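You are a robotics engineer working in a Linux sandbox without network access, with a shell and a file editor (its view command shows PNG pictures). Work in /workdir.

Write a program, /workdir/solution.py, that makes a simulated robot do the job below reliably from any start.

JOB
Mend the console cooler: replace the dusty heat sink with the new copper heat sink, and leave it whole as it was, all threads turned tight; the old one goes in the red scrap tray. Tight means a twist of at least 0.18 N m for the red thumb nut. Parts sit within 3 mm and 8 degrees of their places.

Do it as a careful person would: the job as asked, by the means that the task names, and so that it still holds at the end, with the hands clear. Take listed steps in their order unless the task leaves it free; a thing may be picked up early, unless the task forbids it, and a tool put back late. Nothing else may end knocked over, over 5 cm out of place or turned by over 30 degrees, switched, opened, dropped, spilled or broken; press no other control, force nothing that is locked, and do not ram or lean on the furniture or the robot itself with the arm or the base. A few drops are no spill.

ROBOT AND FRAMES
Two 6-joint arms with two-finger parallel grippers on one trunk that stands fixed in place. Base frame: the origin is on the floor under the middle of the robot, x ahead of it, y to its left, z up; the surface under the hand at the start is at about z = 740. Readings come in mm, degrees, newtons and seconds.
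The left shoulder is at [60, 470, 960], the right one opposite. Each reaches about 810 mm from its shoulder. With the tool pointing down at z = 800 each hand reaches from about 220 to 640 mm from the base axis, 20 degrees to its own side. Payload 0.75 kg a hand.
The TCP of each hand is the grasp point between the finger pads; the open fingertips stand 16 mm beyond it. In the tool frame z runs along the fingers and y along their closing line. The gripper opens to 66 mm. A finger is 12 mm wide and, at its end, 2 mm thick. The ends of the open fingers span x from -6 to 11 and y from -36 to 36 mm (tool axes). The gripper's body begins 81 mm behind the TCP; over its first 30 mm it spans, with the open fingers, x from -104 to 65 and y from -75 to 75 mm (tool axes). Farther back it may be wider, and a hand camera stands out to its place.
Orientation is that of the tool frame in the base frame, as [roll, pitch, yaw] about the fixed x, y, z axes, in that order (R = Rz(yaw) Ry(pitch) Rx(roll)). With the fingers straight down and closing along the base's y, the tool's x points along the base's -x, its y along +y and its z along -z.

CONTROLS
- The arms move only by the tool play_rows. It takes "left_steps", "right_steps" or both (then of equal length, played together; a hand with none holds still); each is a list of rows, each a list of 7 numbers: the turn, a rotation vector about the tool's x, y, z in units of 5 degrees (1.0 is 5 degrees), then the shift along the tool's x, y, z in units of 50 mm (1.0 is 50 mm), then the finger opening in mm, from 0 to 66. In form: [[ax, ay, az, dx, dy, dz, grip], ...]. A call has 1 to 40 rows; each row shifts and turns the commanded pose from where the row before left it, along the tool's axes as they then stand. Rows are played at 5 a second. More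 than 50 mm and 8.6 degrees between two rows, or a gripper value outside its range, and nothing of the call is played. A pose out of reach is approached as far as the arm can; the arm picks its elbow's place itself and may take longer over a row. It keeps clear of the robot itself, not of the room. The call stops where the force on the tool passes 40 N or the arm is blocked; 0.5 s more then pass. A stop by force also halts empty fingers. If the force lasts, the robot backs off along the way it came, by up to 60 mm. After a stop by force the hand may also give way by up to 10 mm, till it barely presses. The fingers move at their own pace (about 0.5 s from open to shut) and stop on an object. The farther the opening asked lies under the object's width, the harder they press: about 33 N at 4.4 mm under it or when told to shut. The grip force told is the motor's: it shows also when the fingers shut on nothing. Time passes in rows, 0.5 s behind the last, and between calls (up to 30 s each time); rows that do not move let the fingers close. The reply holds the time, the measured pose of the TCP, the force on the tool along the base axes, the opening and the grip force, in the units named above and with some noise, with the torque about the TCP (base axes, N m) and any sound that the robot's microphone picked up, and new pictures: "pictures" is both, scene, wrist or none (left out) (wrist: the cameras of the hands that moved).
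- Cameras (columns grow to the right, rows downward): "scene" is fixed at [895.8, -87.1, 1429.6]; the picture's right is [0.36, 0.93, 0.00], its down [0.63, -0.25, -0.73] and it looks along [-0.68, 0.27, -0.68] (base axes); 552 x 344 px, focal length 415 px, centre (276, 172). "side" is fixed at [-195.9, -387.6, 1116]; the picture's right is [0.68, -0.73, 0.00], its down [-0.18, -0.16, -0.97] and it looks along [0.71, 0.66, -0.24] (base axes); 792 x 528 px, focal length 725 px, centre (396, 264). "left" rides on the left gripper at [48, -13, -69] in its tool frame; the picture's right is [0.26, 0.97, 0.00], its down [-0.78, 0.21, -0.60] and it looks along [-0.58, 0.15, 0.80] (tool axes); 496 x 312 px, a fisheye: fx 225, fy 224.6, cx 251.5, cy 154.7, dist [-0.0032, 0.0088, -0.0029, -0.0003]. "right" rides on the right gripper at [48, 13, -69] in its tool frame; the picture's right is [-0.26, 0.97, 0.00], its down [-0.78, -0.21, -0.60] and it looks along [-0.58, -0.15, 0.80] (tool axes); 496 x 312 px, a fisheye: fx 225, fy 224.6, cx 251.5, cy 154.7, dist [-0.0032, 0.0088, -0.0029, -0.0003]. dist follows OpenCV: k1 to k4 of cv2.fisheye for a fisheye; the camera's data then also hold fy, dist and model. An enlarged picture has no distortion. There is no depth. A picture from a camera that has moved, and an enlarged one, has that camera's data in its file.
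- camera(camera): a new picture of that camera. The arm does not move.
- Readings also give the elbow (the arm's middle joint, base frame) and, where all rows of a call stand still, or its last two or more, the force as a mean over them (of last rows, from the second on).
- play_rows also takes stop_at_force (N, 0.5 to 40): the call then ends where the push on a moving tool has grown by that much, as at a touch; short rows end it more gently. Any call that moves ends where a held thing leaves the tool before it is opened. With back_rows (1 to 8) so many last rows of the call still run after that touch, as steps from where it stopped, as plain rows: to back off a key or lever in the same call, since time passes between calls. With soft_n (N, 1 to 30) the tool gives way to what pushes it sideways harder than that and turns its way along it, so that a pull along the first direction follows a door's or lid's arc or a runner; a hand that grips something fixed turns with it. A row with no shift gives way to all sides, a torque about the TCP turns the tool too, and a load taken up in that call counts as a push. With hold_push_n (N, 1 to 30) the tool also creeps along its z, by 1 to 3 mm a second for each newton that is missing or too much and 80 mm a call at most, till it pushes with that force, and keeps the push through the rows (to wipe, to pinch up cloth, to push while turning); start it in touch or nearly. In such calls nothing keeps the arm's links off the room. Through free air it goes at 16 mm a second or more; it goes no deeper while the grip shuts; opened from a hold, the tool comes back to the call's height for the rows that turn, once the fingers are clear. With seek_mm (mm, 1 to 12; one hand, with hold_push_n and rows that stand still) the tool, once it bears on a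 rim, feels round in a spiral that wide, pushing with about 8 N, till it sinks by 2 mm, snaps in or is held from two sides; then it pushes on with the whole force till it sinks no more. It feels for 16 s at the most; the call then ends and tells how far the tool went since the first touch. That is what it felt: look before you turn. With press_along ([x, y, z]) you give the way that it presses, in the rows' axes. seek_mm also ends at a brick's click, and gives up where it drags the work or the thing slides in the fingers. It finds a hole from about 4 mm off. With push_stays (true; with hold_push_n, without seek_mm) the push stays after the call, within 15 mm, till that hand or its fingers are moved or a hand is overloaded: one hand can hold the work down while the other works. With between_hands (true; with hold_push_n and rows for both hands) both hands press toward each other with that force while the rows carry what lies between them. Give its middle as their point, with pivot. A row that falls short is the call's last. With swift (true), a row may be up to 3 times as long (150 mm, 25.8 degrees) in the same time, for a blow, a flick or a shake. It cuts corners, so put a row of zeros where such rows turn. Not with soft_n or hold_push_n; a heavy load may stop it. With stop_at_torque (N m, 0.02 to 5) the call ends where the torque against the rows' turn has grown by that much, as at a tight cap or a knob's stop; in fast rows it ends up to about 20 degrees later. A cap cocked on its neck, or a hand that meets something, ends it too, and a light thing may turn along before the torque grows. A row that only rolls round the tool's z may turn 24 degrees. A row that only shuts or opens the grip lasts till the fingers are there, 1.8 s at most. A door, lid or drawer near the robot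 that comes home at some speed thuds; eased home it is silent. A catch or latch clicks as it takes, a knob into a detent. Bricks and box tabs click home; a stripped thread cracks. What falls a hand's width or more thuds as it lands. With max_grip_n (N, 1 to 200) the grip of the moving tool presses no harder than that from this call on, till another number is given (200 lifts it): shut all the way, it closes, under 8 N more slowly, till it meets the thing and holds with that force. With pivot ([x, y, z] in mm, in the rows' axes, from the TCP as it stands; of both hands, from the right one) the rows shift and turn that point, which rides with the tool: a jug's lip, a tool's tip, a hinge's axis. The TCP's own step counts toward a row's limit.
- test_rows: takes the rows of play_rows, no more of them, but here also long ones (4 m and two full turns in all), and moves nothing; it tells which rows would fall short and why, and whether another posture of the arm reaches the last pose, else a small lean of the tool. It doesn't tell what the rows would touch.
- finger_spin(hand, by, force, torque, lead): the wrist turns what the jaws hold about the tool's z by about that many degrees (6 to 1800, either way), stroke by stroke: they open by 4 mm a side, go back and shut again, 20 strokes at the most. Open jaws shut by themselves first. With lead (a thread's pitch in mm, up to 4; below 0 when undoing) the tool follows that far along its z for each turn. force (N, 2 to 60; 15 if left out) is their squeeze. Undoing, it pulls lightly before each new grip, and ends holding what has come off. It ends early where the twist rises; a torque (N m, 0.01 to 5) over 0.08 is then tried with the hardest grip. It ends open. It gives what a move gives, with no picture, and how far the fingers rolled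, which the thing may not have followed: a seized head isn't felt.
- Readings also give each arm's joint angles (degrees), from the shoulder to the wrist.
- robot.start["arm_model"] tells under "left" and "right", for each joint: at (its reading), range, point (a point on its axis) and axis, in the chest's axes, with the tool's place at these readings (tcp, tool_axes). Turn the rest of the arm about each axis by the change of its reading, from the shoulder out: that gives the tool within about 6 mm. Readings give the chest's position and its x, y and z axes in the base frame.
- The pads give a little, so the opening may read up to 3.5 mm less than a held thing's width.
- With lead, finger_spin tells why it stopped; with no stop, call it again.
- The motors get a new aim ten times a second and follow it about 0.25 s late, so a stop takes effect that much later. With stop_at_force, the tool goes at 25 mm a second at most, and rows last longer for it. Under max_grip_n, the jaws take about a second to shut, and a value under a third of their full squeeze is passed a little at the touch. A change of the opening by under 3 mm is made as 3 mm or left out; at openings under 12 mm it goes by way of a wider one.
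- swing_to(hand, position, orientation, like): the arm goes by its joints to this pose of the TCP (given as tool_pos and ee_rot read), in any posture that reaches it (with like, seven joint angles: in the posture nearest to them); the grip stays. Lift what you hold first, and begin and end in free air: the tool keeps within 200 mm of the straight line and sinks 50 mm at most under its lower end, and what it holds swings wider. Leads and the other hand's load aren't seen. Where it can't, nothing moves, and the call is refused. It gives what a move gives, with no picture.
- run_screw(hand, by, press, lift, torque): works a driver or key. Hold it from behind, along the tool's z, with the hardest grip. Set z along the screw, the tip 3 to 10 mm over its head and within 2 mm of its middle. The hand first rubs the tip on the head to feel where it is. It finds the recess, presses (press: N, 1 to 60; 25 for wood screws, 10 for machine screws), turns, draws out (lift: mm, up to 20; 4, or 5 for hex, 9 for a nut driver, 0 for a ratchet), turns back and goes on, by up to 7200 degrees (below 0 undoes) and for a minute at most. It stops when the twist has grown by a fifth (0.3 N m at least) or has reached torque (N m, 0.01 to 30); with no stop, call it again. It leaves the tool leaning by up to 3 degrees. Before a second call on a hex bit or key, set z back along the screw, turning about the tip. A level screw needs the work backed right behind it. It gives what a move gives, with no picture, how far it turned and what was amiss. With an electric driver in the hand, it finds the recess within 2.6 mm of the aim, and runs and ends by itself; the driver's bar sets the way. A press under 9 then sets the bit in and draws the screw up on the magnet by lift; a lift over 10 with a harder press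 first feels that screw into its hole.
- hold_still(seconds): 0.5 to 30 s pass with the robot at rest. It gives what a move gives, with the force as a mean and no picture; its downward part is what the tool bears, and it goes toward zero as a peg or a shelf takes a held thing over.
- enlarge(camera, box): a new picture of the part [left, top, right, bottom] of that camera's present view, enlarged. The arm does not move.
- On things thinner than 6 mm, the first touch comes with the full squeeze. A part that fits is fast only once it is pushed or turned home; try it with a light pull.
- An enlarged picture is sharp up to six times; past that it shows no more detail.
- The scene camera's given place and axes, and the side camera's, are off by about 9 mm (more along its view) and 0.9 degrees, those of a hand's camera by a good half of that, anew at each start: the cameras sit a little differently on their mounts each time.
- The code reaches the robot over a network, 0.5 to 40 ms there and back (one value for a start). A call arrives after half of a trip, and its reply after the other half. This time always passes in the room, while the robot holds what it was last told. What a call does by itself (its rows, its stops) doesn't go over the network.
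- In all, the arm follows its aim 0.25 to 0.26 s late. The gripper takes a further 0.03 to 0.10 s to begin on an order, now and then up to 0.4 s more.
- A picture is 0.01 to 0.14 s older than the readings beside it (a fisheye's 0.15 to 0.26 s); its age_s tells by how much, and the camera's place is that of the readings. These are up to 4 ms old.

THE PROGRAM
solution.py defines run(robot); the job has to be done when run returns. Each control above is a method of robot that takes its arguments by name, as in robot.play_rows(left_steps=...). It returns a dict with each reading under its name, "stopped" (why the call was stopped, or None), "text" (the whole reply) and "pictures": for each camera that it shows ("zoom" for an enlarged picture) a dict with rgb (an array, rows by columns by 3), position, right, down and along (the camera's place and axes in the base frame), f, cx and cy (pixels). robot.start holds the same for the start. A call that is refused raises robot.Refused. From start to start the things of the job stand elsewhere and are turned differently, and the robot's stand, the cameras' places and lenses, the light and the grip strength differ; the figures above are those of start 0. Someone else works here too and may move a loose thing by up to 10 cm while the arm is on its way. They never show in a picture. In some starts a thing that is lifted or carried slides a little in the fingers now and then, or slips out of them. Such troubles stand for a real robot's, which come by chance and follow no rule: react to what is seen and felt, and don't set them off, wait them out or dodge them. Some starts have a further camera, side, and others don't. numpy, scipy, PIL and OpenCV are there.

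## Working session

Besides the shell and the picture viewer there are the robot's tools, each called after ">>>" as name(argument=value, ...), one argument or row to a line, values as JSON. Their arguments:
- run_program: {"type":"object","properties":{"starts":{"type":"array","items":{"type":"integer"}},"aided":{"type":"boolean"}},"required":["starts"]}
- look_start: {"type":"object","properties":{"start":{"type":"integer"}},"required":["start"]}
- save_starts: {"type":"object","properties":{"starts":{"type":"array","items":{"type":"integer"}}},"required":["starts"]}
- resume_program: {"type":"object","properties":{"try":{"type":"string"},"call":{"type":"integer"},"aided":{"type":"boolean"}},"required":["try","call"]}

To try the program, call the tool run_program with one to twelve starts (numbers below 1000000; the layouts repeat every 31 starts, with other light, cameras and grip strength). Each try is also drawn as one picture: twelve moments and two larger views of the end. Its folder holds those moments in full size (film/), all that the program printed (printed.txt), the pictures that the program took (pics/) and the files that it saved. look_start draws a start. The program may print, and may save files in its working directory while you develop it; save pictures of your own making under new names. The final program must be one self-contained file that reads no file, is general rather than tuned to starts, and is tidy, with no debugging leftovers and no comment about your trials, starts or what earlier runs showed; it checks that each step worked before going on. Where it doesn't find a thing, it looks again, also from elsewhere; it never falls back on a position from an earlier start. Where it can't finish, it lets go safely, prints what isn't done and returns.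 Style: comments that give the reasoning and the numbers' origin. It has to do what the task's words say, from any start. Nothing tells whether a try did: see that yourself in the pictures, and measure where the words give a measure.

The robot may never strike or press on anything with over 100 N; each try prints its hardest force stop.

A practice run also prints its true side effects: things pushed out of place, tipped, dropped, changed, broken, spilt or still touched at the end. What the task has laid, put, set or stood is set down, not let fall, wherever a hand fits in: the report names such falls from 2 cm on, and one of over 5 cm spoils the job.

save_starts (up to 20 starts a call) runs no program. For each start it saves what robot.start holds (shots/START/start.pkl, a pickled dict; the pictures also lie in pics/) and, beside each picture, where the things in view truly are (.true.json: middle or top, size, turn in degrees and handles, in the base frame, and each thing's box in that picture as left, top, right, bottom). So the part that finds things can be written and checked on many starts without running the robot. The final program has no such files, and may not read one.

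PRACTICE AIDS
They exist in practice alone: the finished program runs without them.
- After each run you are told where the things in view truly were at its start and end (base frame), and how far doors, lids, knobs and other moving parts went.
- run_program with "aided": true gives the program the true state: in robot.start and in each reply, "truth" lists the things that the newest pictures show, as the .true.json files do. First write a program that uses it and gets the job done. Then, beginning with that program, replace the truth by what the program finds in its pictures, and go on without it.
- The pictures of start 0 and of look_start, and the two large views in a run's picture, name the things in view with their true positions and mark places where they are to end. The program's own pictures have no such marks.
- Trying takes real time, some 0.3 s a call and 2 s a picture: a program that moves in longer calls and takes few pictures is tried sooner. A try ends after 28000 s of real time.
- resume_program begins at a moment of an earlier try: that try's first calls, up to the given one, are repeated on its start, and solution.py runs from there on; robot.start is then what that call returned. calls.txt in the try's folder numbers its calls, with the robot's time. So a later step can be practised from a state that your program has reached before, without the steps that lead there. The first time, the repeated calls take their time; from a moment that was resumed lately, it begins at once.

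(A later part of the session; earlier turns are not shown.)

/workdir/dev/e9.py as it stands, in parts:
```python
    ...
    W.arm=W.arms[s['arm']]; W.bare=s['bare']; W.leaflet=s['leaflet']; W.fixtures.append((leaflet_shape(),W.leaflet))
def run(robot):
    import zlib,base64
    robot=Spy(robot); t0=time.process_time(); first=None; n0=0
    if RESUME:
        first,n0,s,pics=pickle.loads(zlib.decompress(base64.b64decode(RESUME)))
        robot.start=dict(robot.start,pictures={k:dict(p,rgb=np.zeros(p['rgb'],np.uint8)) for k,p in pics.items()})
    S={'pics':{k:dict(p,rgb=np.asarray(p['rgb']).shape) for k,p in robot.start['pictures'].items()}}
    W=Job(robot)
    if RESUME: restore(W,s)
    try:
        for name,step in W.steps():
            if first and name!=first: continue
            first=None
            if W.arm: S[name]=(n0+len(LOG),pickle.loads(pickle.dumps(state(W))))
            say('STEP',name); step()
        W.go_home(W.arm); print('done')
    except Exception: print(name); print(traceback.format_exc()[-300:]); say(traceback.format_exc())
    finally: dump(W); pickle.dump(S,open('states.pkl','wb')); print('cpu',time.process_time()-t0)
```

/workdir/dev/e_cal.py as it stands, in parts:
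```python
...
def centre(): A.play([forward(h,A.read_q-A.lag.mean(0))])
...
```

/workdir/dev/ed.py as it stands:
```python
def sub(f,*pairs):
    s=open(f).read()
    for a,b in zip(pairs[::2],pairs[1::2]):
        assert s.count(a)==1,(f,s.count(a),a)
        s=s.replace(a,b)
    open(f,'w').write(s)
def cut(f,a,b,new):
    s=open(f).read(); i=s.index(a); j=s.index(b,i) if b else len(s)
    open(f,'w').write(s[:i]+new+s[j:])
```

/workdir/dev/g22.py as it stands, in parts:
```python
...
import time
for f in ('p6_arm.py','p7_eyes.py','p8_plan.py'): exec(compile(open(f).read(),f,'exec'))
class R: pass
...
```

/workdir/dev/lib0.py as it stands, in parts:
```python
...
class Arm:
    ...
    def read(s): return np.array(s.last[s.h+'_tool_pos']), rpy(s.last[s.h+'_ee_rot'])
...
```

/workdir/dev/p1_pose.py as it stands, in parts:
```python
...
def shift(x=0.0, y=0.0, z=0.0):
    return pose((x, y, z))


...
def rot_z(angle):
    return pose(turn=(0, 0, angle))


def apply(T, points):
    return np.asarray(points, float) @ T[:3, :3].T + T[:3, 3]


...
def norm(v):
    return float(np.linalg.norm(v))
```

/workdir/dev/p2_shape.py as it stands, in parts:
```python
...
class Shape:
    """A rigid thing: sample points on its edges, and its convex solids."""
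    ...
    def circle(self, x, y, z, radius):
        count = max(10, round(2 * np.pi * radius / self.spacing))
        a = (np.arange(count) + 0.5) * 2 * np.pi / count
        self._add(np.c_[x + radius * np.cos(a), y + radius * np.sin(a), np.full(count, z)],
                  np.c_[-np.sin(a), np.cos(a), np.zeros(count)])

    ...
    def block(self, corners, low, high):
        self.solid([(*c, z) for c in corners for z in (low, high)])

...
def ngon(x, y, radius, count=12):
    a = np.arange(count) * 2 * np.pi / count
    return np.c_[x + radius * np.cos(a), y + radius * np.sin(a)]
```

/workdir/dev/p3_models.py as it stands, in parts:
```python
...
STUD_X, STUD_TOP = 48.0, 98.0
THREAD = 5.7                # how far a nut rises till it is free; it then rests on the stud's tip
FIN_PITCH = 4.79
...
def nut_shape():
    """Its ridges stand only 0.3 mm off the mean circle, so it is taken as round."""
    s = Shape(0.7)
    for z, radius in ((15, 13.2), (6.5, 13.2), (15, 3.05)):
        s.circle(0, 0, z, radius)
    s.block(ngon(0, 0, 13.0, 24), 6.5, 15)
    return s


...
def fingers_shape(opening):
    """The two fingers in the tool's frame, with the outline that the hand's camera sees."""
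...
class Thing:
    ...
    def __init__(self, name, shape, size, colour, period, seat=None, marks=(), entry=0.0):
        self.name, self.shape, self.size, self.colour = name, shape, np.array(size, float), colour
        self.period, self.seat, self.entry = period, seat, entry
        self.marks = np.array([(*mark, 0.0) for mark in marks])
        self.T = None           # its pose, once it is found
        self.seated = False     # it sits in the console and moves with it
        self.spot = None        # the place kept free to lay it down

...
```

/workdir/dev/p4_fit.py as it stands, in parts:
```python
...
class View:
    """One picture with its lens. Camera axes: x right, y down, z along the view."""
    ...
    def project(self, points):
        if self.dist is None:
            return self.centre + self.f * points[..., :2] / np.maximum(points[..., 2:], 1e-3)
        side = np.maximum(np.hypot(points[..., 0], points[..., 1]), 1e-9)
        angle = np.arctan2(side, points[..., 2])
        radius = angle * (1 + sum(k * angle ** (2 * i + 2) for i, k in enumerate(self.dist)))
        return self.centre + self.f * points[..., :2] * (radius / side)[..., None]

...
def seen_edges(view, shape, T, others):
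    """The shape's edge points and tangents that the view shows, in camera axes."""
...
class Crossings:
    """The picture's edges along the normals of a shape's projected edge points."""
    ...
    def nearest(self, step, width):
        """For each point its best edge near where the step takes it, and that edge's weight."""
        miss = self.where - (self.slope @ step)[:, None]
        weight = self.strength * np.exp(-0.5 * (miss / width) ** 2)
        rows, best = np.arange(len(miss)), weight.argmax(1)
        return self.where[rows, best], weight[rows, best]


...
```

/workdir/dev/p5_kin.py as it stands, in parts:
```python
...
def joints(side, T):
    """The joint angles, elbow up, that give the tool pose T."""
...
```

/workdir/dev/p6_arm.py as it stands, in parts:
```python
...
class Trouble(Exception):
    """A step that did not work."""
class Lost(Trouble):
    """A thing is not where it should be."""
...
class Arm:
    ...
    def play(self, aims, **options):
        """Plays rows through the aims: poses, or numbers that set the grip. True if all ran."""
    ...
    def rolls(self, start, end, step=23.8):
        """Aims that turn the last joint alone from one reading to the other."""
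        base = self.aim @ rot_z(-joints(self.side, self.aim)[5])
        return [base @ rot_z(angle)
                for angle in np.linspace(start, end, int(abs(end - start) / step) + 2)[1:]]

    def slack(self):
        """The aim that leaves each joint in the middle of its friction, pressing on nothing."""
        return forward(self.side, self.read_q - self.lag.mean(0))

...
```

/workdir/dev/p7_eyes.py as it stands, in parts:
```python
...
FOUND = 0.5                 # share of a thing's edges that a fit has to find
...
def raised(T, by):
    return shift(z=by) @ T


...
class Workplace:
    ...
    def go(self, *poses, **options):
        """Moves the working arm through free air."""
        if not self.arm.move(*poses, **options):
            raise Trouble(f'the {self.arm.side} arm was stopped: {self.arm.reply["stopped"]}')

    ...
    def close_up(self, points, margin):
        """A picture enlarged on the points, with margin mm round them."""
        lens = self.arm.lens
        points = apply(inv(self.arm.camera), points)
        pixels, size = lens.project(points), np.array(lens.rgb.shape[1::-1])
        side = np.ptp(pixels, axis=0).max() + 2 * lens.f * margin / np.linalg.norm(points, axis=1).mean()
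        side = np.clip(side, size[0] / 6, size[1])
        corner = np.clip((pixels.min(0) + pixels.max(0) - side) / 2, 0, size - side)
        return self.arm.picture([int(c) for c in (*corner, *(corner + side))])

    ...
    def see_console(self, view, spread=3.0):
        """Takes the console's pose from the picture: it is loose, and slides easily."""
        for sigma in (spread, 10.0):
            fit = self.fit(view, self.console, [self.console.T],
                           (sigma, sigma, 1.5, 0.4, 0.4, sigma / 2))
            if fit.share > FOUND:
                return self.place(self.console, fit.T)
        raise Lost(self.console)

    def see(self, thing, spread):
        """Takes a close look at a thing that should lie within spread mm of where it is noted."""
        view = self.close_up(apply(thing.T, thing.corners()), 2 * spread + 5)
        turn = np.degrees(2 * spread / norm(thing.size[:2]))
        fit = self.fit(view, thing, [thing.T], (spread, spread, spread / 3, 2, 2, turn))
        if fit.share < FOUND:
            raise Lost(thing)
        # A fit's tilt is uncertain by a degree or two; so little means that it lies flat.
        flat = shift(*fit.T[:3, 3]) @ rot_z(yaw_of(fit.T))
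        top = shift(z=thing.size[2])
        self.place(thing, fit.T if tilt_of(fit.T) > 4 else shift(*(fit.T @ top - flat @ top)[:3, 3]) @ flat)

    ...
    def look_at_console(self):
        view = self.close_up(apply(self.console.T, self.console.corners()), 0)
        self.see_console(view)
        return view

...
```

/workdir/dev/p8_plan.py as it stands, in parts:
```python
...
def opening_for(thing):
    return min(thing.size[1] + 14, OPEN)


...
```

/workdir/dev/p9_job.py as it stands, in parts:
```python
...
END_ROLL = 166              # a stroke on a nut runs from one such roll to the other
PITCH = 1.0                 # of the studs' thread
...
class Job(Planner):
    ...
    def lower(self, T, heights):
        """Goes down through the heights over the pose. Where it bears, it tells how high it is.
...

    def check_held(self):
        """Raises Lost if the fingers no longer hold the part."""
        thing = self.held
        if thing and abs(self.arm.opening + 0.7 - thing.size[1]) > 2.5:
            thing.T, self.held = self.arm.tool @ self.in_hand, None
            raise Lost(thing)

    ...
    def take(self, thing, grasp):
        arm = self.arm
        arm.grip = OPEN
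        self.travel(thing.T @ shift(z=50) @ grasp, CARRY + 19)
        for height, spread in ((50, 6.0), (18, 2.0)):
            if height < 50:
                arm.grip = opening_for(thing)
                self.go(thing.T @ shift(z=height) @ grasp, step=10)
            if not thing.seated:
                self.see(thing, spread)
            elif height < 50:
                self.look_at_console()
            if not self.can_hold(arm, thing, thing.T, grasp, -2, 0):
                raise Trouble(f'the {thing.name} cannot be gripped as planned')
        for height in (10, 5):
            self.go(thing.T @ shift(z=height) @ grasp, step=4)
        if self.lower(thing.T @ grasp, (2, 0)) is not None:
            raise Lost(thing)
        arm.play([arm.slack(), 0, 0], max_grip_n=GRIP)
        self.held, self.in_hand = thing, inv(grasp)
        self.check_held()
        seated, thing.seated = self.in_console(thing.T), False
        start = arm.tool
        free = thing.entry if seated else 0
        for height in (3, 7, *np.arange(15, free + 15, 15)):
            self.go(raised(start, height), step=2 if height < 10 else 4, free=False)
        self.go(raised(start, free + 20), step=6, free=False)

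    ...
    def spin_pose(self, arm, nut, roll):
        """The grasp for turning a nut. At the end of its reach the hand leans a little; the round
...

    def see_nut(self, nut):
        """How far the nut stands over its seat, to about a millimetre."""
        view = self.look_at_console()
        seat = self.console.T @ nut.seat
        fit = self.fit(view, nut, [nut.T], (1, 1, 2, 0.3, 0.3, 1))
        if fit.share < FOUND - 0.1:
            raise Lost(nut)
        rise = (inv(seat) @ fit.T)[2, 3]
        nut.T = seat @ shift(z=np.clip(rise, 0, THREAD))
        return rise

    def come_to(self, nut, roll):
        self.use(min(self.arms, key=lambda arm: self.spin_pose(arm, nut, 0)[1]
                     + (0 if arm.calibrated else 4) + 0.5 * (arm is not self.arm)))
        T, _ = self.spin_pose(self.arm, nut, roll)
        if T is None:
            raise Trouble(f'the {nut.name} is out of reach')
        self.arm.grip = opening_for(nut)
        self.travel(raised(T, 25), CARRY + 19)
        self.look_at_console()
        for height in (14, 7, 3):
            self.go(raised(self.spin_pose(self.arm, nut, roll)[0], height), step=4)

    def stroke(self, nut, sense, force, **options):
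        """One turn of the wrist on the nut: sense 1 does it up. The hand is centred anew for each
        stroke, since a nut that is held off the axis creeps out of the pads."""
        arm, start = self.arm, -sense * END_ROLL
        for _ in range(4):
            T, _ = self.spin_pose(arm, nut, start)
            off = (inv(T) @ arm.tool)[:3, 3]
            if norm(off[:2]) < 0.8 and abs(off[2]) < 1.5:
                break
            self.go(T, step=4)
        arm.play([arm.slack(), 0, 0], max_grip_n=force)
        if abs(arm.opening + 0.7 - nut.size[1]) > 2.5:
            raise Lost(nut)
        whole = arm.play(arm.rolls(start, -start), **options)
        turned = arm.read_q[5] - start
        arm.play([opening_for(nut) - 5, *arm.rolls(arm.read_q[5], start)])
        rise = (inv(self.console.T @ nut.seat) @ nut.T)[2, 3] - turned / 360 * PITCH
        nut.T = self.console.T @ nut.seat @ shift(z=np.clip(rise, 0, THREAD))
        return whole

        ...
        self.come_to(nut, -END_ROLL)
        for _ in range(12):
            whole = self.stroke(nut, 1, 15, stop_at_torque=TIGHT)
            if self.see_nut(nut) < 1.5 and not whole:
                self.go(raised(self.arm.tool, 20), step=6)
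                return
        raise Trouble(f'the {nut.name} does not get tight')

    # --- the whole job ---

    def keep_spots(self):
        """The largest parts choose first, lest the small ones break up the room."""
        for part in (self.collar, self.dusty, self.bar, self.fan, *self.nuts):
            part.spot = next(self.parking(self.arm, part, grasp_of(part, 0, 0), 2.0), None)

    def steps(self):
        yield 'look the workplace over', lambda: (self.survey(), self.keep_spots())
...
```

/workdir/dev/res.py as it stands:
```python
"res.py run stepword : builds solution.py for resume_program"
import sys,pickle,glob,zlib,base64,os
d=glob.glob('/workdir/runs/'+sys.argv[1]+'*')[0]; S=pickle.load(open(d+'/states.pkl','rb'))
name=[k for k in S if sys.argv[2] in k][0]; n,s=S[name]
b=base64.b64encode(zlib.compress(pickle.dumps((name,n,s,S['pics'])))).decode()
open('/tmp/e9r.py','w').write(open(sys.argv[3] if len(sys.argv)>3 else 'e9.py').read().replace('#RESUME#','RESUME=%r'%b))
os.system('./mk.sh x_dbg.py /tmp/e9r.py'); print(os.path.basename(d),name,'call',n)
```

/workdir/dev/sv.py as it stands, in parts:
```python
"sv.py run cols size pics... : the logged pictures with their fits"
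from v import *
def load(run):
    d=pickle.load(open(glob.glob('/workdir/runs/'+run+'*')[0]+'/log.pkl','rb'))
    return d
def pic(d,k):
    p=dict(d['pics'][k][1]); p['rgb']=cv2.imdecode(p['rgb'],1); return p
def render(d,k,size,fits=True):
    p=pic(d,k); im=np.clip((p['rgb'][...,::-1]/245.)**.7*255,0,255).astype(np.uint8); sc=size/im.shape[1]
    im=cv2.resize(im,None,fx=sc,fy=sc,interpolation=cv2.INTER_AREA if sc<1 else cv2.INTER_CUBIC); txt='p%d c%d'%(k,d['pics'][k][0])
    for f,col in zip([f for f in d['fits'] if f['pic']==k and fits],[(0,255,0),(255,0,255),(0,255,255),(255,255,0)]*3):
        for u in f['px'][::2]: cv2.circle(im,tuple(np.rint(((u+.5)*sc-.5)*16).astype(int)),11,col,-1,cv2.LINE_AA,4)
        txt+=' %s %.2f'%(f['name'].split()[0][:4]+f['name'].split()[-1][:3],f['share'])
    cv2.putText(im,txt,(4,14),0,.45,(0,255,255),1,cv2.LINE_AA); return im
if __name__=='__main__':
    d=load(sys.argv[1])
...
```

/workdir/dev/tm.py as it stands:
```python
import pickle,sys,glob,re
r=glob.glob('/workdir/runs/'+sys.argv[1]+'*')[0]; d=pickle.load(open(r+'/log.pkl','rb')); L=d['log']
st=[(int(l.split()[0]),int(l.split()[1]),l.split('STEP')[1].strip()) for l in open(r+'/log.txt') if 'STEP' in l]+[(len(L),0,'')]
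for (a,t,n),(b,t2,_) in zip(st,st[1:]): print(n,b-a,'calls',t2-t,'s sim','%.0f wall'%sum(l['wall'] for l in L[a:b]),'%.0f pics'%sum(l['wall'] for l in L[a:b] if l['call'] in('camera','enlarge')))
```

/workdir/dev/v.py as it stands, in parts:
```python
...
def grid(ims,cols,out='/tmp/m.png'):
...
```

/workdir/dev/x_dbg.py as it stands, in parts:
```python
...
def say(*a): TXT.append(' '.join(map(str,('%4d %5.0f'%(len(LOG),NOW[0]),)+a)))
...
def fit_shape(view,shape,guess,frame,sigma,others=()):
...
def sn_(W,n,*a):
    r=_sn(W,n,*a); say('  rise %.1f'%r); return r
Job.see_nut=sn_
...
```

```bash
cd /workdir; sed -i "s/if 'STEP' in l\]/if ' STEP ' in l]/" dev/tm.py; python3 dev/tm.py 019; cd dev; python3 sv.py 019 3 520 19 21 53 39 43 52
```

```text
look the workplace over 46 calls 76 s sim 57 wall 9 pics
undo the first thumb nut 37 calls 85 s sim 208 wall 2 pics
take off the first thumb nut 25 calls 35 s sim 39 wall 1 pics
undo the second thumb nut 50 calls 88 s sim 150 wall 3 pics
take off the second thumb nut 25 calls 34 s sim 36 wall 1 pics
take off the clamp bar 26 calls 35 s sim 43 wall 1 pics
take off the fan 25 calls 32 s sim 32 wall 1 pics
take off the air collar 27 calls 34 s sim 35 wall 1 pics
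put the dusty heat sink in the tray 27 calls 31 s sim 30 wall 2 pics
fit the copper heat sink 35 calls 45 s sim 45 wall 3 pics
fit the air collar 44 calls 48 s sim 54 wall 2 pics
fit the fan 35 calls 38 s sim 47 wall 2 pics
fit the clamp bar 36 calls 40 s sim 52 wall 2 pics
put on the first thumb nut 3 calls -621 s sim 3 wall 1 pics
```

View /tmp/m.png

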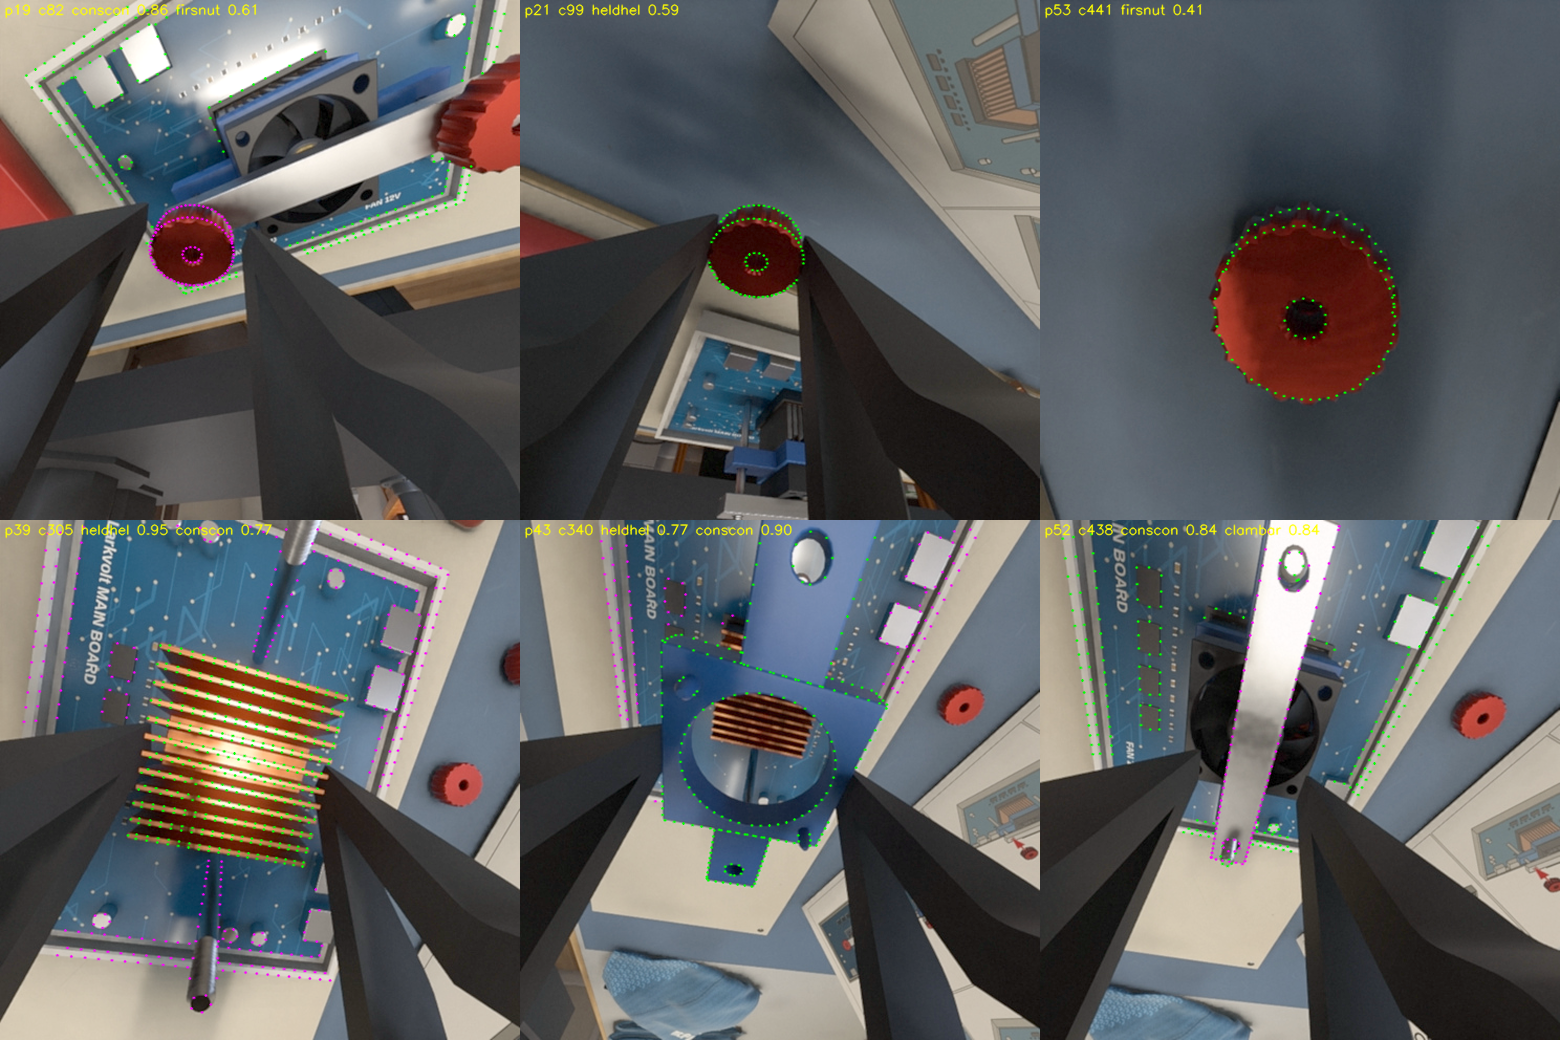

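```bash
cd /workdir/dev; cat > h11.py <<'E'
from sv import *
d=load('019'); ims=[]; s=nut_shape()
for k,x,rise in ((17,-48,.92),(19,-48,5.7),(23,48,.92),(20,-48,5.7),(26,48,5.7),(21,0,0)):
    f=[f for f in d['fits'] if f['pic']==k][0]; v=View(pic(d,k)); T=f['T']@shift(x,0,87+rise) if x else f['T']
    u=v.project(apply(T,(0,0,9))); r=v.f*21/T[2,3]; sc=250/r
    M=np.array([[sc,0,250-sc*u[0]],[0,sc,250-sc*u[1]]]); im=cv2.warpAffine(v.rgb[...,::-1],M,(500,500),flags=cv2.INTER_CUBIC); im=np.clip((im/200.)**.55*255,0,255).astype(np.uint8)
    for p in v.project(seen_edges(v,s,T,[])[0])[::2]: cv2.circle(im,tuple(np.rint((M@np.r_[p,1])*16).astype(int)),20,(0,255,0),-1,cv2.LINE_AA,4)
    ims.append(im)
grid(ims,3)
E
python3 h11.py
```

```text
(no output)
```

View /tmp/m.png

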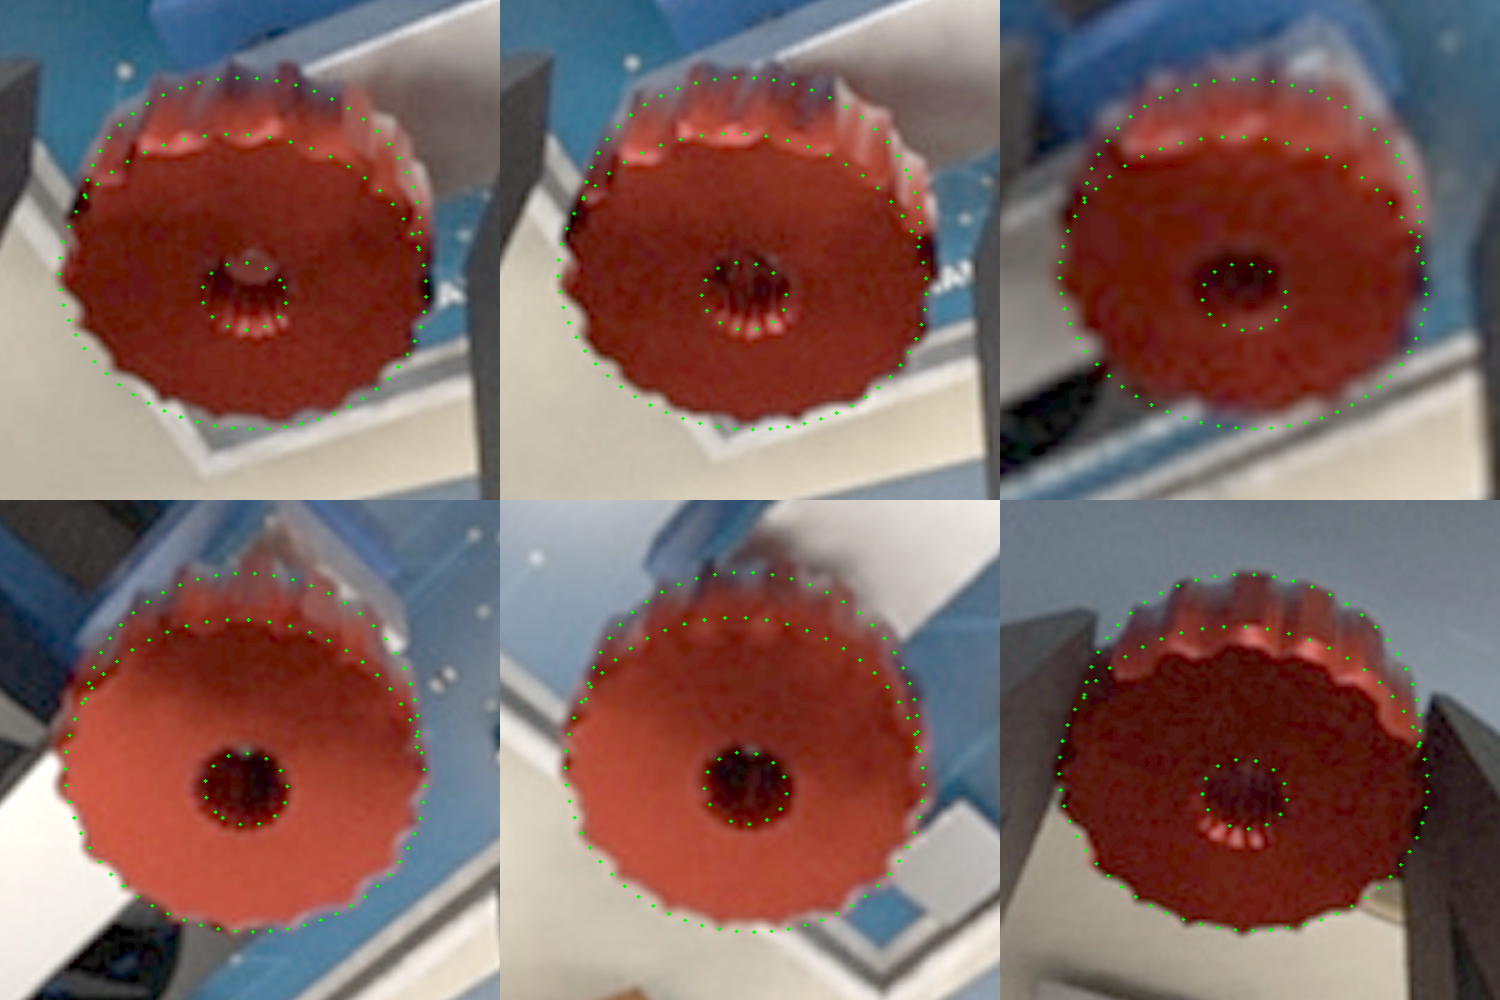

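```bash
cd /workdir/dev; cat > h14.py <<'E'
from sv import *
D=[]
for run,items in (('019',((16,-48,0),(17,-48,.92),(18,-48,3.7),(19,-48,5.7),(20,-48,5.7),(22,48,0),(23,48,.92),(24,48,3.7),(25,48,5.7),(26,48,5.7))),('018',((20,-48,0),(21,-48,0),(22,-48,.92),(24,-48,2.77),(30,-48,5.7),(31,-48,5.7)))):
    d=load(run)
    for k,x,rise in items:
        f=[f for f in d['fits'] if f['pic']==k][0]; D.append((View(pic(d,k)),f['T']@shift(x,0,87+rise),[(fingers_shape(f['opening']),inv(f['mount']),1.5)]))
def mk(rings,low=5,R=12.7):
    s=Shape(.7)
    for z,r in rings: s.circle(0,0,z,r)
    s.block(ngon(0,0,R,24),low,15); return s
def share(s):
    o=[]
    for v,T,ot in D:
        p,t,_=seen_edges(v,s,T,ot); o.append(Crossings(v,p,t,T,5).nearest(np.zeros(6),1.0)[1].mean())
    return np.mean(o)
if len(sys.argv)<2:
  print('top',[(r,round(share(mk([(15,r)],R=12)),2)) for r in (12.5,12.7,12.9,13.1,13.3,13.5)])
  print('hole',[(r,round(share(mk([(15,r)])),2)) for r in (3.1,3.3,3.5,3.7)])
  for z in (3,4,5,6): print('low',z,[(r,round(share(mk([(z,r)],z)),2)) for r in (13,13.3,13.6,13.9)])
else:
  for rings in eval(sys.argv[1]):
    s=mk(rings); o=[]
    for v,T,ot in D:
        B=fit_shape(v,s,T@shift(1,-1,1),T@shift(z=15),(2,2,2,.3,.3,1),ot); e=B.T[:3,3]-T[:3,3]; eye=inv(T)[:3,3]; e=T[:3,:3].T@e; a=eye[:2]/norm(eye[:2]); o.append((e[:2]@a,e[0]*a[1]-e[1]*a[0],e[2],B.share))
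    print(rings,np.mean(o,0),np.std(o,0))
E
python3 h14.py
```

```text
top [(12.5, np.float64(0.52)), (12.7, np.float64(0.56)), (12.9, np.float64(0.55)), (13.1, np.float64(0.53)), (13.3, np.float64(0.49)), (13.5, np.float64(0.44))]
hole [(3.1, np.float64(0.48)), (3.3, np.float64(0.59)), (3.5, np.float64(0.66)), (3.7, np.float64(0.64))]
low 3 [(13, np.float64(0.55)), (13.3, np.float64(0.57)), (13.6, np.float64(0.54)), (13.9, np.float64(0.47))]
low 4 [(13, np.float64(0.52)), (13.3, np.float64(0.57)), (13.6, np.float64(0.6)), (13.9, np.float64(0.55))]
low 5 [(13, np.float64(0.48)), (13.3, np.float64(0.53)), (13.6, np.float64(0.6)), (13.9, np.float64(0.6))]
low 6 [(13, np.float64(0.44)), (13.3, np.float64(0.48)), (13.6, np.float64(0.54)), (13.9, np.float64(0.59))]
```

```bash
cd /workdir/dev; python3 h14.py "[[(15,13.2),(6.5,13.2),(15,3.05)],[(15,12.8),(4.5,13.6),(15,3.55)],[(15,12.95),(4.5,13.6),(15,3.55)],[(15,12.95),(4,13.5),(15,3.55),(15,3.5)],[(15,12.9),(15,3.55),(15,3.5)],[(15,12.6),(15,13.1),(4,13.5),(15,3.55),(15,3.5),(15,3.6)]]"
```

```text
[(15, 13.2), (6.5, 13.2), (15, 3.05)] [1.55 0.08 0.6  0.63] [0.31 0.29 0.48 0.03]
[(15, 12.8), (4.5, 13.6), (15, 3.55)] [ 0.01  0.21 -0.35  0.61] [0.36 0.26 0.55 0.05]
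[(15, 12.95), (4.5, 13.6), (15, 3.55)] [-0.22  0.24 -0.7   0.6 ] [0.3  0.28 0.58 0.06]
[(15, 12.95), (4, 13.5), (15, 3.55), (15, 3.5)] [-0.32  0.25 -0.77  0.61] [0.41 0.25 0.7  0.06]
[(15, 12.9), (15, 3.55), (15, 3.5)] [ 0.12  0.13 -0.22  0.62] [1.02 0.25 1.13 0.07]
[(15, 12.6), (15, 13.1), (4, 13.5), (15, 3.55), (15, 3.5), (15, 3.6)] [ 0.    0.2  -0.35  0.58] [0.37 0.24 0.62 0.06]
```

```bash
cd /workdir/dev; python3 - <<'E'
exec(open('ed.py').read())
sub('p3_models.py','((15, 13.2), (6.5, 13.2), (15, 3.05))','((15, 12.8), (4.5, 13.6), (15, 3.55))','ngon(0, 0, 13.0, 24), 6.5, 15','ngon(0, 0, 12.7, 24), 5, 15')
sub('p7_eyes.py','''        side = np.ptp(pixels, axis=0).max() + 2 * lens.f * margin / np.linalg.norm(points, axis=1).mean()
        side = np.clip(side, size[0] / 6, size[1])
''','''        scale = lens.f / np.linalg.norm(points, axis=1).mean()
        # A field of less than 125 mm would show ridges and bevels that the shapes lack.
        side = min(max(np.ptp(pixels, axis=0).max() + 2 * margin * scale, 125 * scale), size[1])
''')
s=open('e9.py').read()
s=s.replace("def run(robot):","""def probe(W,nut):
    arm=W.arm
    for force in (15,25):
        W.come_to(nut,-60)
        W.go(W.spin_pose(arm,nut,-60)[0],step=4)
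        arm.play([arm.slack(),0,0],max_grip_n=force); o=[]
        for k in range(14):
            arm.play([arm.aim@rot_z(4),0,0]); o.append('%.1f/%.1f:%.2f'%(joints(arm.side,arm.aim)[5],arm.read_q[5],arm.reply[arm.side+'_wrist_torque'][2]))
        say('probe',force,*o); arm.play([40]); W.see_nut(nut); W.go(raised(arm.tool,20),step=6)
def run(robot):""").replace("say('STEP',name); step()","say('STEP',name); step()\n            if name.startswith('tighten'): probe(W,W.nuts[0]); break")
open('e10.py','w').write(s)
E
python3 res.py 019 'put on the first' e10.py
```

```text
1686 ../solution.py
019_start0 put on the first thumb nut call 438
```

>>> resume_program(
  try="019_start0",
  call=438,
  aided=true,
)

```text
start 0: the program ran to its end; ended at 796 s after 118 calls; force stops 0; side effects: console nut0 is still touched; picture: runs/020_start0/film.png
truly, at the start (base frame, mm): open games console middle [369.0, 101.0, 801.0], turned -86.0 degrees; copper heat sink middle [449.0, -75.0, 768.0], turned -17.0 degrees; blue air collar middle [374.0, 102.0, 813.0], turned -86.0 degrees; processor fan middle [374.0, 102.0, 822.0], turned -86.0 degrees; clamp bar middle [374.0, 102.0, 834.0], turned -86.0 degrees; red thumb nut middle [371.0, 149.0, 846.0], turned -86.0 degrees; red thumb nut middle [377.0, 54.0, 846.0], turned -86.0 degrees; dusty heat sink middle [374.0, 102.0, 787.0], turned -86.0 degrees; scrap tray top [416.0, 305.0, 756.0], turned -91.0 degrees; beige job board middle [356.0, 62.0, 746.0], turned -91.0 degrees; console cooler leaflet middle [635.0, 13.0, 873.0], turned -102.0 degrees; red scrap tray middle [416.0, 305.0, 766.0], turned -91.0 degrees
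truly, at the end (base frame, mm): open games console middle [366.0, 95.0, 801.0], turned -84.0 degrees; copper heat sink middle [371.0, 96.0, 787.0], turned 96.0 degrees; blue air collar middle [371.0, 96.0, 813.0], turned -84.0 degrees; processor fan middle [371.0, 96.0, 822.0], turned -84.0 degrees; clamp bar middle [371.0, 96.0, 839.0], turned -84.0 degrees; red thumb nut middle [366.0, 144.0, 844.0], turned -114.0 degrees; red thumb nut middle [511.0, 126.0, 747.0], turned -43.0 degrees; dusty heat sink middle [416.0, 304.0, 772.0], turned -31.0 degrees; scrap tray top [416.0, 305.0, 756.0], turned -91.0 degrees; beige job board middle [356.0, 61.0, 746.0], turned -91.0 degrees; red scrap tray middle [416.0, 305.0, 766.0], turned -91.0 degrees; console cooler leaflet middle [635.0, 13.0, 873.0], turned -102.0 degrees
tighten the first thumb nut
   ~~~^^^^^^^^^^
  File "solution.py", line 1333, in go
    super().go(*poses, **options)
    ~~~~~~~~~~^^^^^^^^^^^^^^^^^^^
  File "solution.py", line 860, in go
    raise Trouble(f'the {self.arm.side} arm was stopped: {self.arm.reply["stopped"]}')
<run_path>.Trouble: the left arm was stopped: None

cpu 2.1871591429999997
```

```bash
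cd /workdir; ls runs | tail -2; cat runs/020*/log.txt | cut -c1-420
```

```text
019_start0
020_start0
   0   621 STEP put on the first thumb nut
   0   621   plan first thumb nut left lean 0 [369. 145. 839.] -147 True
   3   624   fit p0 first thumb nut 0.51 213 moved [ 1.9 -0.2  1.6  1.5 -5.2 -0.8]
   6   627   fit p1 first thumb nut 0.57 213 moved [ 0.2 -0.2 -0.2 -0.3 -0.7 -0. ]
  10   631   lower None 2:5.8(1.3,-2.9)-3 0:2.6(0.9,-2.1)2
  11   633   grip 26.4 17.7 [2.5, -1.3, 0.6] [532.8 205.3 763.1]
  12   634   lift miss [-0.5  0.4 -0.6] [9.3, -4.9, -5.1] 26.4
  13   635   lift miss [ 0.2 -0.3 -1.2] [-1.3, 0.4, -4.7] 26.4
  14   636   lift miss [-1.2  0.1 -2.3] [7.9, -4.6, -5.5] 26.4
  17   641   held p2 first thumb nut 0.63 171 moved [-0.2  0.1 -4.5 -0.4  0.1  0. ]
  17   641   fit p2 console 0.88 624 moved [-0.5  0.4 -0.2 -0.1 -0.   0. ]
  31   653   lower 5.4 12:12.0(1.2,0.9)3 10:10.1(0.4,0.4)4 8.7:8.9(-0.7,-0.4)1 6.7:7.8(-0.1,-0.4)4 4.7:5.5(-0.5,-0.5)6 2.7:5.4(-0.4,-0.5)12 0.7:5.4(-0.6,-0.5)-2
  35   657   fit p3 console 0.88 716 moved [-0.1  0.1  0.3 -0.  -0.   0.1]
  35   657   fit p3 first thumb nut 0.61 214 moved [-0.4 -1.1  1.1 -0.  -0.1  0. ]
  35   657 STEP tighten the first thumb nut
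  38   664   fit p4 console 0.89 532 moved [-0.5 -1.1  0.   0.2  0.1 -0.1]
  43   670   grip 26.8 12.7 [3.6, -3.0, 0.2] [368.  146.7 863.9]
  44   673   rolled to 166 26.8 [-0.09, -0.2, -0.01] [-0.4, 0.1, 0.5] [367.8 146.3 863. ]
  47   678   fit p5 console 0.88 393 moved [ 0.2  0.3 -0.   0.  -0.1  0.1]
  47   678   fit p5 first thumb nut 0.58 213 moved [-0.4 -0.1 -0.7  0.1 -0.1  0. ]
  47   678   rise 4.3
  52   683   grip 26.6 12.6 [-1.1, 0.8, 0.1] [368.3 146.8 862.4]
  53   686   rolled to 166 26.6 [-0.17, -0.19, 0.02] [-4.0, 5.3, 0.4] [367.  147.  861.6]
  56   691   fit p6 console 0.88 394 moved [-1.  -0.8 -0.4 -0.   0.   0.4]
  56   691   fit p6 first thumb nut 0.62 213 moved [-0.9 -0.3 -0.7  0.   0.1  0. ]
  56   691   rise 2.7
  61   696   grip 26.4 16.0 [1.9, -0.1, -0.2] [368.  146.2 861.4]
  62   700   rolled to 166 26.4 [0.19, 0.11, 0.02] [1.8, -1.7, 1.2] [367.6 146.6 860.7]
  65   704   fit p7 console 0.87 392 moved [-0.1 -0.4  0.3 -0.  -0.   0.2]
  65   704   fit p7 first thumb nut 0.64 213 moved [-0.4 -0.3  0.6  0.  -0.1 -0. ]
  65   704   rise 2.3
  67   707   grip 26.8 12.8 [0.7, -1.1, 0.7] [366.9 147.5 860.7]
  68   711   rolled to 166 26.4 [-0.09, 0.03, 0.06] [-2.6, 3.8, -0.3] [366.1 147.4 860.2]
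  71   716   fit p8 console 0.88 390 moved [-0.2 -0.4 -0.2  0.  -0.   0.2]
  71   716   fit p8 first thumb nut 0.58 213 moved [-0.4 -0.5 -0.2 -0.1 -0.1 -0. ]
  71   716   rise 1.2
  73   718   grip 26.6 12.8 [0.0, 0.8, 0.7] [366.2 148.5 858.1]
  74   722   rolled to 166 26.6 [0.18, 0.11, 0.03] [-1.2, 1.8, 0.4] [363.8 148.8 857.7]
  77   727   fit p9 console 0.87 372 moved [-1.4 -1.  -0.   0.   0.   0.6]
  77   727   fit p9 first thumb nut 0.60 213 moved [-0.3 -0.1  0.3  0.  -0.1 -0. ]
  77   727   rise 0.5
  79   730   grip 26.6 12.7 [3.3, -3.4, -0.4] [364.1 149.9 858.8]
  80   733   rolled to 166 26.6 [0.02, -0.09, -0.02] [-2.6, 3.0, 0.4] [363.4 152.2 858.5]
  83   738   fit p10 console 0.87 384 moved [-3.1 -0.   0.2 -0.1  0.   0.1]
  83   738   fit p10 first thumb nut 0.59 213 moved [-0.6 -0.4 -0.9 -0.1 -0.1  0. ]
  83   738   rise -0.9
  86   742   grip 26.6 12.5 [-1.9, 3.6, 0.1] [363.9 152.9 858.7]
  87   745   rolled to 166 26.6 [-0.12, -0.16, 0.0] [-3.0, 4.2, -0.1] [362.3 152.9 857.9]
  90   750   fit p11 console 0.87 383 moved [-0.9 -0.5 -0.2  0.1 -0.   0.4]
  90   750   fit p11 first thumb nut 0.61 213 moved [-0.1 -0.  -1.1  0.1 -0.1  0. ]
  90   750   rise -1.1
  93   753   grip 26.8 12.5 [-2.5, 2.1, 0.3] [363.4 152.5 856.7]
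  94   757   rolled to 165 26.4 [0.2, 0.24, 0.07] [1.7, 0.6, -0.1] [362.8 152.3 856. ]
  97   762   fit p12 console 0.88 361 moved [-0.1 -0.6  0.   0.   0.   0.1]
  97   762   fit p12 first thumb nut 0.57 213 moved [-0.2 -0.1 -2.2  0.1 -0.1 -0. ]
  97   762   rise -2.2
 102   766   grip 26.4 13.1 [0.6, -0.4, 0.5] [363.6 151.3 860.7]
 103   770   rolled to 165 26.4 [0.05, -0.02, 0.14] [1.0, -1.0, 0.0] [363.7 152.  859.6]
 106   775   fit p13 console 0.87 380 moved [ 0.   0.   0.1 -0.  -0.   0. ]
 106   775   fit p13 first thumb nut 0.61 213 moved [ 0.   0.3 -2.7  0.1 -0.1 -0. ]
 106   775   rise -2.7
 111   780   grip 26.6 13.0 [0.7, -0.8, 0.0] [362.7 153.3 859.7]
 112   785    TEXT stopped in row 14 (left hand): the held thing left the tool; the commanded pose is now the measured one ['stopped in row 14 (left hand): the held thing left the tool; the commanded pose is now the measured one']
 112   785   rolled to 156 0.0 [0.19, 0.11, -0.01] [1.8, -3.6, -0.2] [371.6 151.2 862.5]
 115   790   fit p14 console 0.62 596 moved [-0.2  1.5 -0.7 -0.4  0.   0. ]
 115   790   fit p14 first thumb nut 0.47 131 moved [ 0.3 -3.1  2.8  0.   0.   0. ]
 115   790   rise 2.8
 118   796 Traceback (most recent call last):
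  File "solution.py", line 1682, in run
    say('STEP',name); step()
                      ~~~~^^
  File "solution.py", line 1561, in <lambda>
    yield f'tighten the {nut.name}', lambda: self.tighten(nut)
                                             ~~~~~~~~~~~~^^^^^
  File "solution.py", line 1536, in tighten
    whole = self.stroke(nut, 1, 15, stop_at_torque=TIGHT)
  File "solution.py", line 1510, in stroke
    self.go(T, step=4)
    ~~~~~~~^^^^^^^^^^^
  File "solution.py", line 1648, in go_
    try: _go(W,*p,**k)
         ~~~^^^^^^^^^^
  File "solution.py", line 1333, in go
    super().go(*poses, **options)
    ~~~~~~~~~~^^^^^^^^^^^^^^^^^^^
  File "solution.py", line 860, in go
    raise Trouble(f'the {self.arm.side} arm was stopped: {self.arm.reply["stopped"]}')
<run_path>.Trouble: the left arm was stopped: None
```

```bash
cd /workdir/dev; python3 - <<'E'
exec(open('ed.py').read())
sub('p7_eyes.py','''        fit = self.fit(view, thing, [thing.T], (spread, spread, spread / 3, 2, 2, turn))
''','''        tilt = 0.5 if thing in self.nuts else 2
        fit = self.fit(view, thing, [thing.T], (spread, spread, 1, tilt, tilt, turn))
''',"        if fit.share < FOUND:\n            raise Lost(thing)\n        # A fit's","        if fit.share < thing.least:\n            raise Lost(thing)\n        # A fit's",
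'''            if fit.share > FOUND:
                self.in_hand =''','''            if fit.share > thing.least:
                self.in_hand =''','''            if fit.share > FOUND:
                if thing.T is not None:''','''            if fit.share > thing.least:
                if thing.T is not None:''')
sub('p3_models.py',"        self.marks = np","        self.least = 0.4 if period == 1 else 0.5    # share of its edges that a fit has to find\n        self.marks = np")
sub('p9_job.py',"if fit.share < FOUND:\n            raise Lost(thing)","if fit.share < thing.least:\n            raise Lost(thing)",
'''        if self.lower(thing.T @ grasp, (2, 0)) is not None:
            raise Lost(thing)
''','''        if self.lower(thing.T @ grasp, (2, 0)) is not None:
            raise Lost(thing)
        self.centre(thing.T @ grasp, 1.5)
''','''    def check_held(self):''','''    def centre(self, T, within):
        """Friction leaves a move up to 3 mm off; a few more bring the hand nearer."""
        for _ in range(4):
            off = (inv(T) @ self.arm.tool)[:3, 3]
            if norm(off[:2]) < within and abs(off[2]) < 1.5:
                return
            self.go(T, step=4)

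    def check_held(self):''')
cut('p9_job.py','    def see_nut(','    def come_to(','''    def rise_of(self, nut):
        """How far the nut is taken to stand over its seat."""
        return (inv(self.console.T @ nut.seat) @ nut.T)[2, 3]

    def see_nut(self, nut, turned=0.0):
        """Notes the nut's rise. One picture tells it to 0.6 mm, so it is blended with what the
        turn since the last picture should have done."""
        rise = min(self.rise_of(nut) - turned / 360 * PITCH, THREAD)
        view = self.look_at_console()
        seat = self.console.T @ nut.seat
        fit = self.fit(view, nut, [raised(seat, rise)], (1, 1, 2, 0.3, 0.3, 1))
        if fit.share < nut.least:
            raise Lost(nut)
        seen = (inv(seat) @ fit.T)[2, 3] + 0.35     # against the shaded side, it fits that much low
        nut.T = raised(seat, rise + 0.4 * (seen - rise))
        return seen

''')
cut('p9_job.py','    def stroke(','    # --- the whole job','''    def stroke(self, nut, by, force, step=23.8, **options):
        """One turn of the wrist on the nut; by > 0 does it up. Tells how far it went. The hand is
        centred anew each time, since a nut that is held off the axis creeps out of the pads."""
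        arm, start = self.arm, -np.sign(by) * END_ROLL
        self.centre(self.spin_pose(arm, nut, start)[0], 0.8)
        arm.play([arm.slack(), 0, 0], max_grip_n=force)
        if abs(arm.opening + 0.7 - nut.size[1]) > 2.5:
            raise Lost(nut)
        arm.play(arm.rolls(start, start + by, step), **options)
        turned = arm.read_q[5] - start
        arm.play([opening_for(nut) - 5, *arm.rolls(arm.read_q[5], start)])
        self.see_nut(nut, turned)
        return turned

    def undo(self, nut):
        self.come_to(nut, END_ROLL)
        spare = 2
        for count in range(14):
            spare -= self.rise_of(nut) > THREAD - 1.3
            self.stroke(nut, -2 * END_ROLL, 12 if count else 25)
            if not spare:
                nut.T = self.console.T @ nut.seat @ shift(z=THREAD)
                self.go(raised(self.arm.tool, 20), step=6)
                return
        raise Trouble(f'the {nut.name} does not come off')

    def run_down(self, nut):
        self.come_to(nut, -END_ROLL)
        for _ in range(12):
            by = 360 * (self.rise_of(nut) - 0.2) / PITCH
            if by < 90:
                self.go(raised(self.arm.tool, 20), step=6)
                return
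            self.stroke(nut, min(by, 2 * END_ROLL), 12)
        raise Trouble(f'the {nut.name} does not go down its thread')

    def tighten(self, nut):
        pass

''')
sub('p9_job.py',"""            yield f'tighten the {nut.name}', lambda: self.tighten(nut)
""","""            yield f'run down the {nut.name}', lambda: self.run_down(nut)
        yield 'tighten the thumb nuts', lambda: self.tighten(nut)
""")
sub('p3_models.py','THREAD = 5.7 ','THREAD = 5.6 ')
sub('x_dbg.py',"say('  rise %.1f'%r)","say('  rise %.1f -> %.1f'%(r,W.rise_of(n)))")
s=open('e9.py').read()
s=s.replace("def run(robot):","""def probe(W,nut,force,torques):
    arm=W.arm
    W.come_to(nut,-END_ROLL); W.centre(W.spin_pose(arm,nut,-END_ROLL)[0],.8)
    arm.play([arm.slack(),0,0],max_grip_n=force); o=[]
    for t in torques:
        if arm.read_q[5]>150: break
        done=arm.play(arm.rolls(arm.read_q[5],END_ROLL,8),stop_at_torque=t)
        say('probe',nut.name,force,t,done,'%.1f'%arm.read_q[5],arm.reply[arm.side+'_wrist_torque'],arm.opening)
    turned=arm.read_q[5]+END_ROLL; arm.play([40]); W.see_nut(nut,turned); W.go(raised(arm.tool,20),step=6)
def probes(W):
    probe(W,W.nuts[1],20,(.06,.1,.1))
    probe(W,W.nuts[0],20,(.06,.1,.1))
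    probe(W,W.nuts[1],20,(.15,.25))
    probe(W,W.nuts[0],20,(.15,.25))
def run(robot):""").replace("say('STEP',name); step()","say('STEP',name); step()\n            if name.startswith('tighten'): probes(W); break")
open('e10.py','w').write(s)
E
python3 res.py 019 'put on the first' e10.py
```

```text
1707 ../solution.py
019_start0 put on the first thumb nut call 438
```

>>> resume_program(
  try="019_start0",
  call=438,
  aided=true,
)

```text
start 0: the program ran to its end; ended at 959 s after 242 calls; force stops 0; side effects: none; picture: runs/021_start0/film.png
truly, at the start (base frame, mm): open games console middle [369.0, 101.0, 801.0], turned -86.0 degrees; copper heat sink middle [449.0, -75.0, 768.0], turned -17.0 degrees; blue air collar middle [374.0, 102.0, 813.0], turned -86.0 degrees; processor fan middle [374.0, 102.0, 822.0], turned -86.0 degrees; clamp bar middle [374.0, 102.0, 834.0], turned -86.0 degrees; red thumb nut middle [371.0, 149.0, 846.0], turned -86.0 degrees; red thumb nut middle [377.0, 54.0, 846.0], turned -86.0 degrees; dusty heat sink middle [374.0, 102.0, 787.0], turned -86.0 degrees; scrap tray top [416.0, 305.0, 756.0], turned -91.0 degrees; beige job board middle [356.0, 62.0, 746.0], turned -91.0 degrees; console cooler leaflet middle [635.0, 13.0, 873.0], turned -102.0 degrees; red scrap tray middle [416.0, 305.0, 766.0], turned -91.0 degrees
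truly, at the end (base frame, mm): open games console middle [360.0, 104.0, 801.0], turned -89.0 degrees; copper heat sink middle [366.0, 104.0, 787.0], turned 91.0 degrees; blue air collar middle [366.0, 105.0, 813.0], turned -89.0 degrees; processor fan middle [366.0, 105.0, 822.0], turned -88.0 degrees; clamp bar middle [366.0, 104.0, 834.0], turned -89.0 degrees; red thumb nut middle [364.0, 153.0, 847.0], turned 12.0 degrees; red thumb nut middle [367.0, 57.0, 846.0], turned -75.0 degrees; dusty heat sink middle [416.0, 304.0, 772.0], turned -31.0 degrees; scrap tray top [416.0, 305.0, 756.0], turned -91.0 degrees; red scrap tray middle [416.0, 305.0, 766.0], turned -91.0 degrees; beige job board middle [356.0, 62.0, 746.0], turned -91.0 degrees
done
cpu 5.033343355
```

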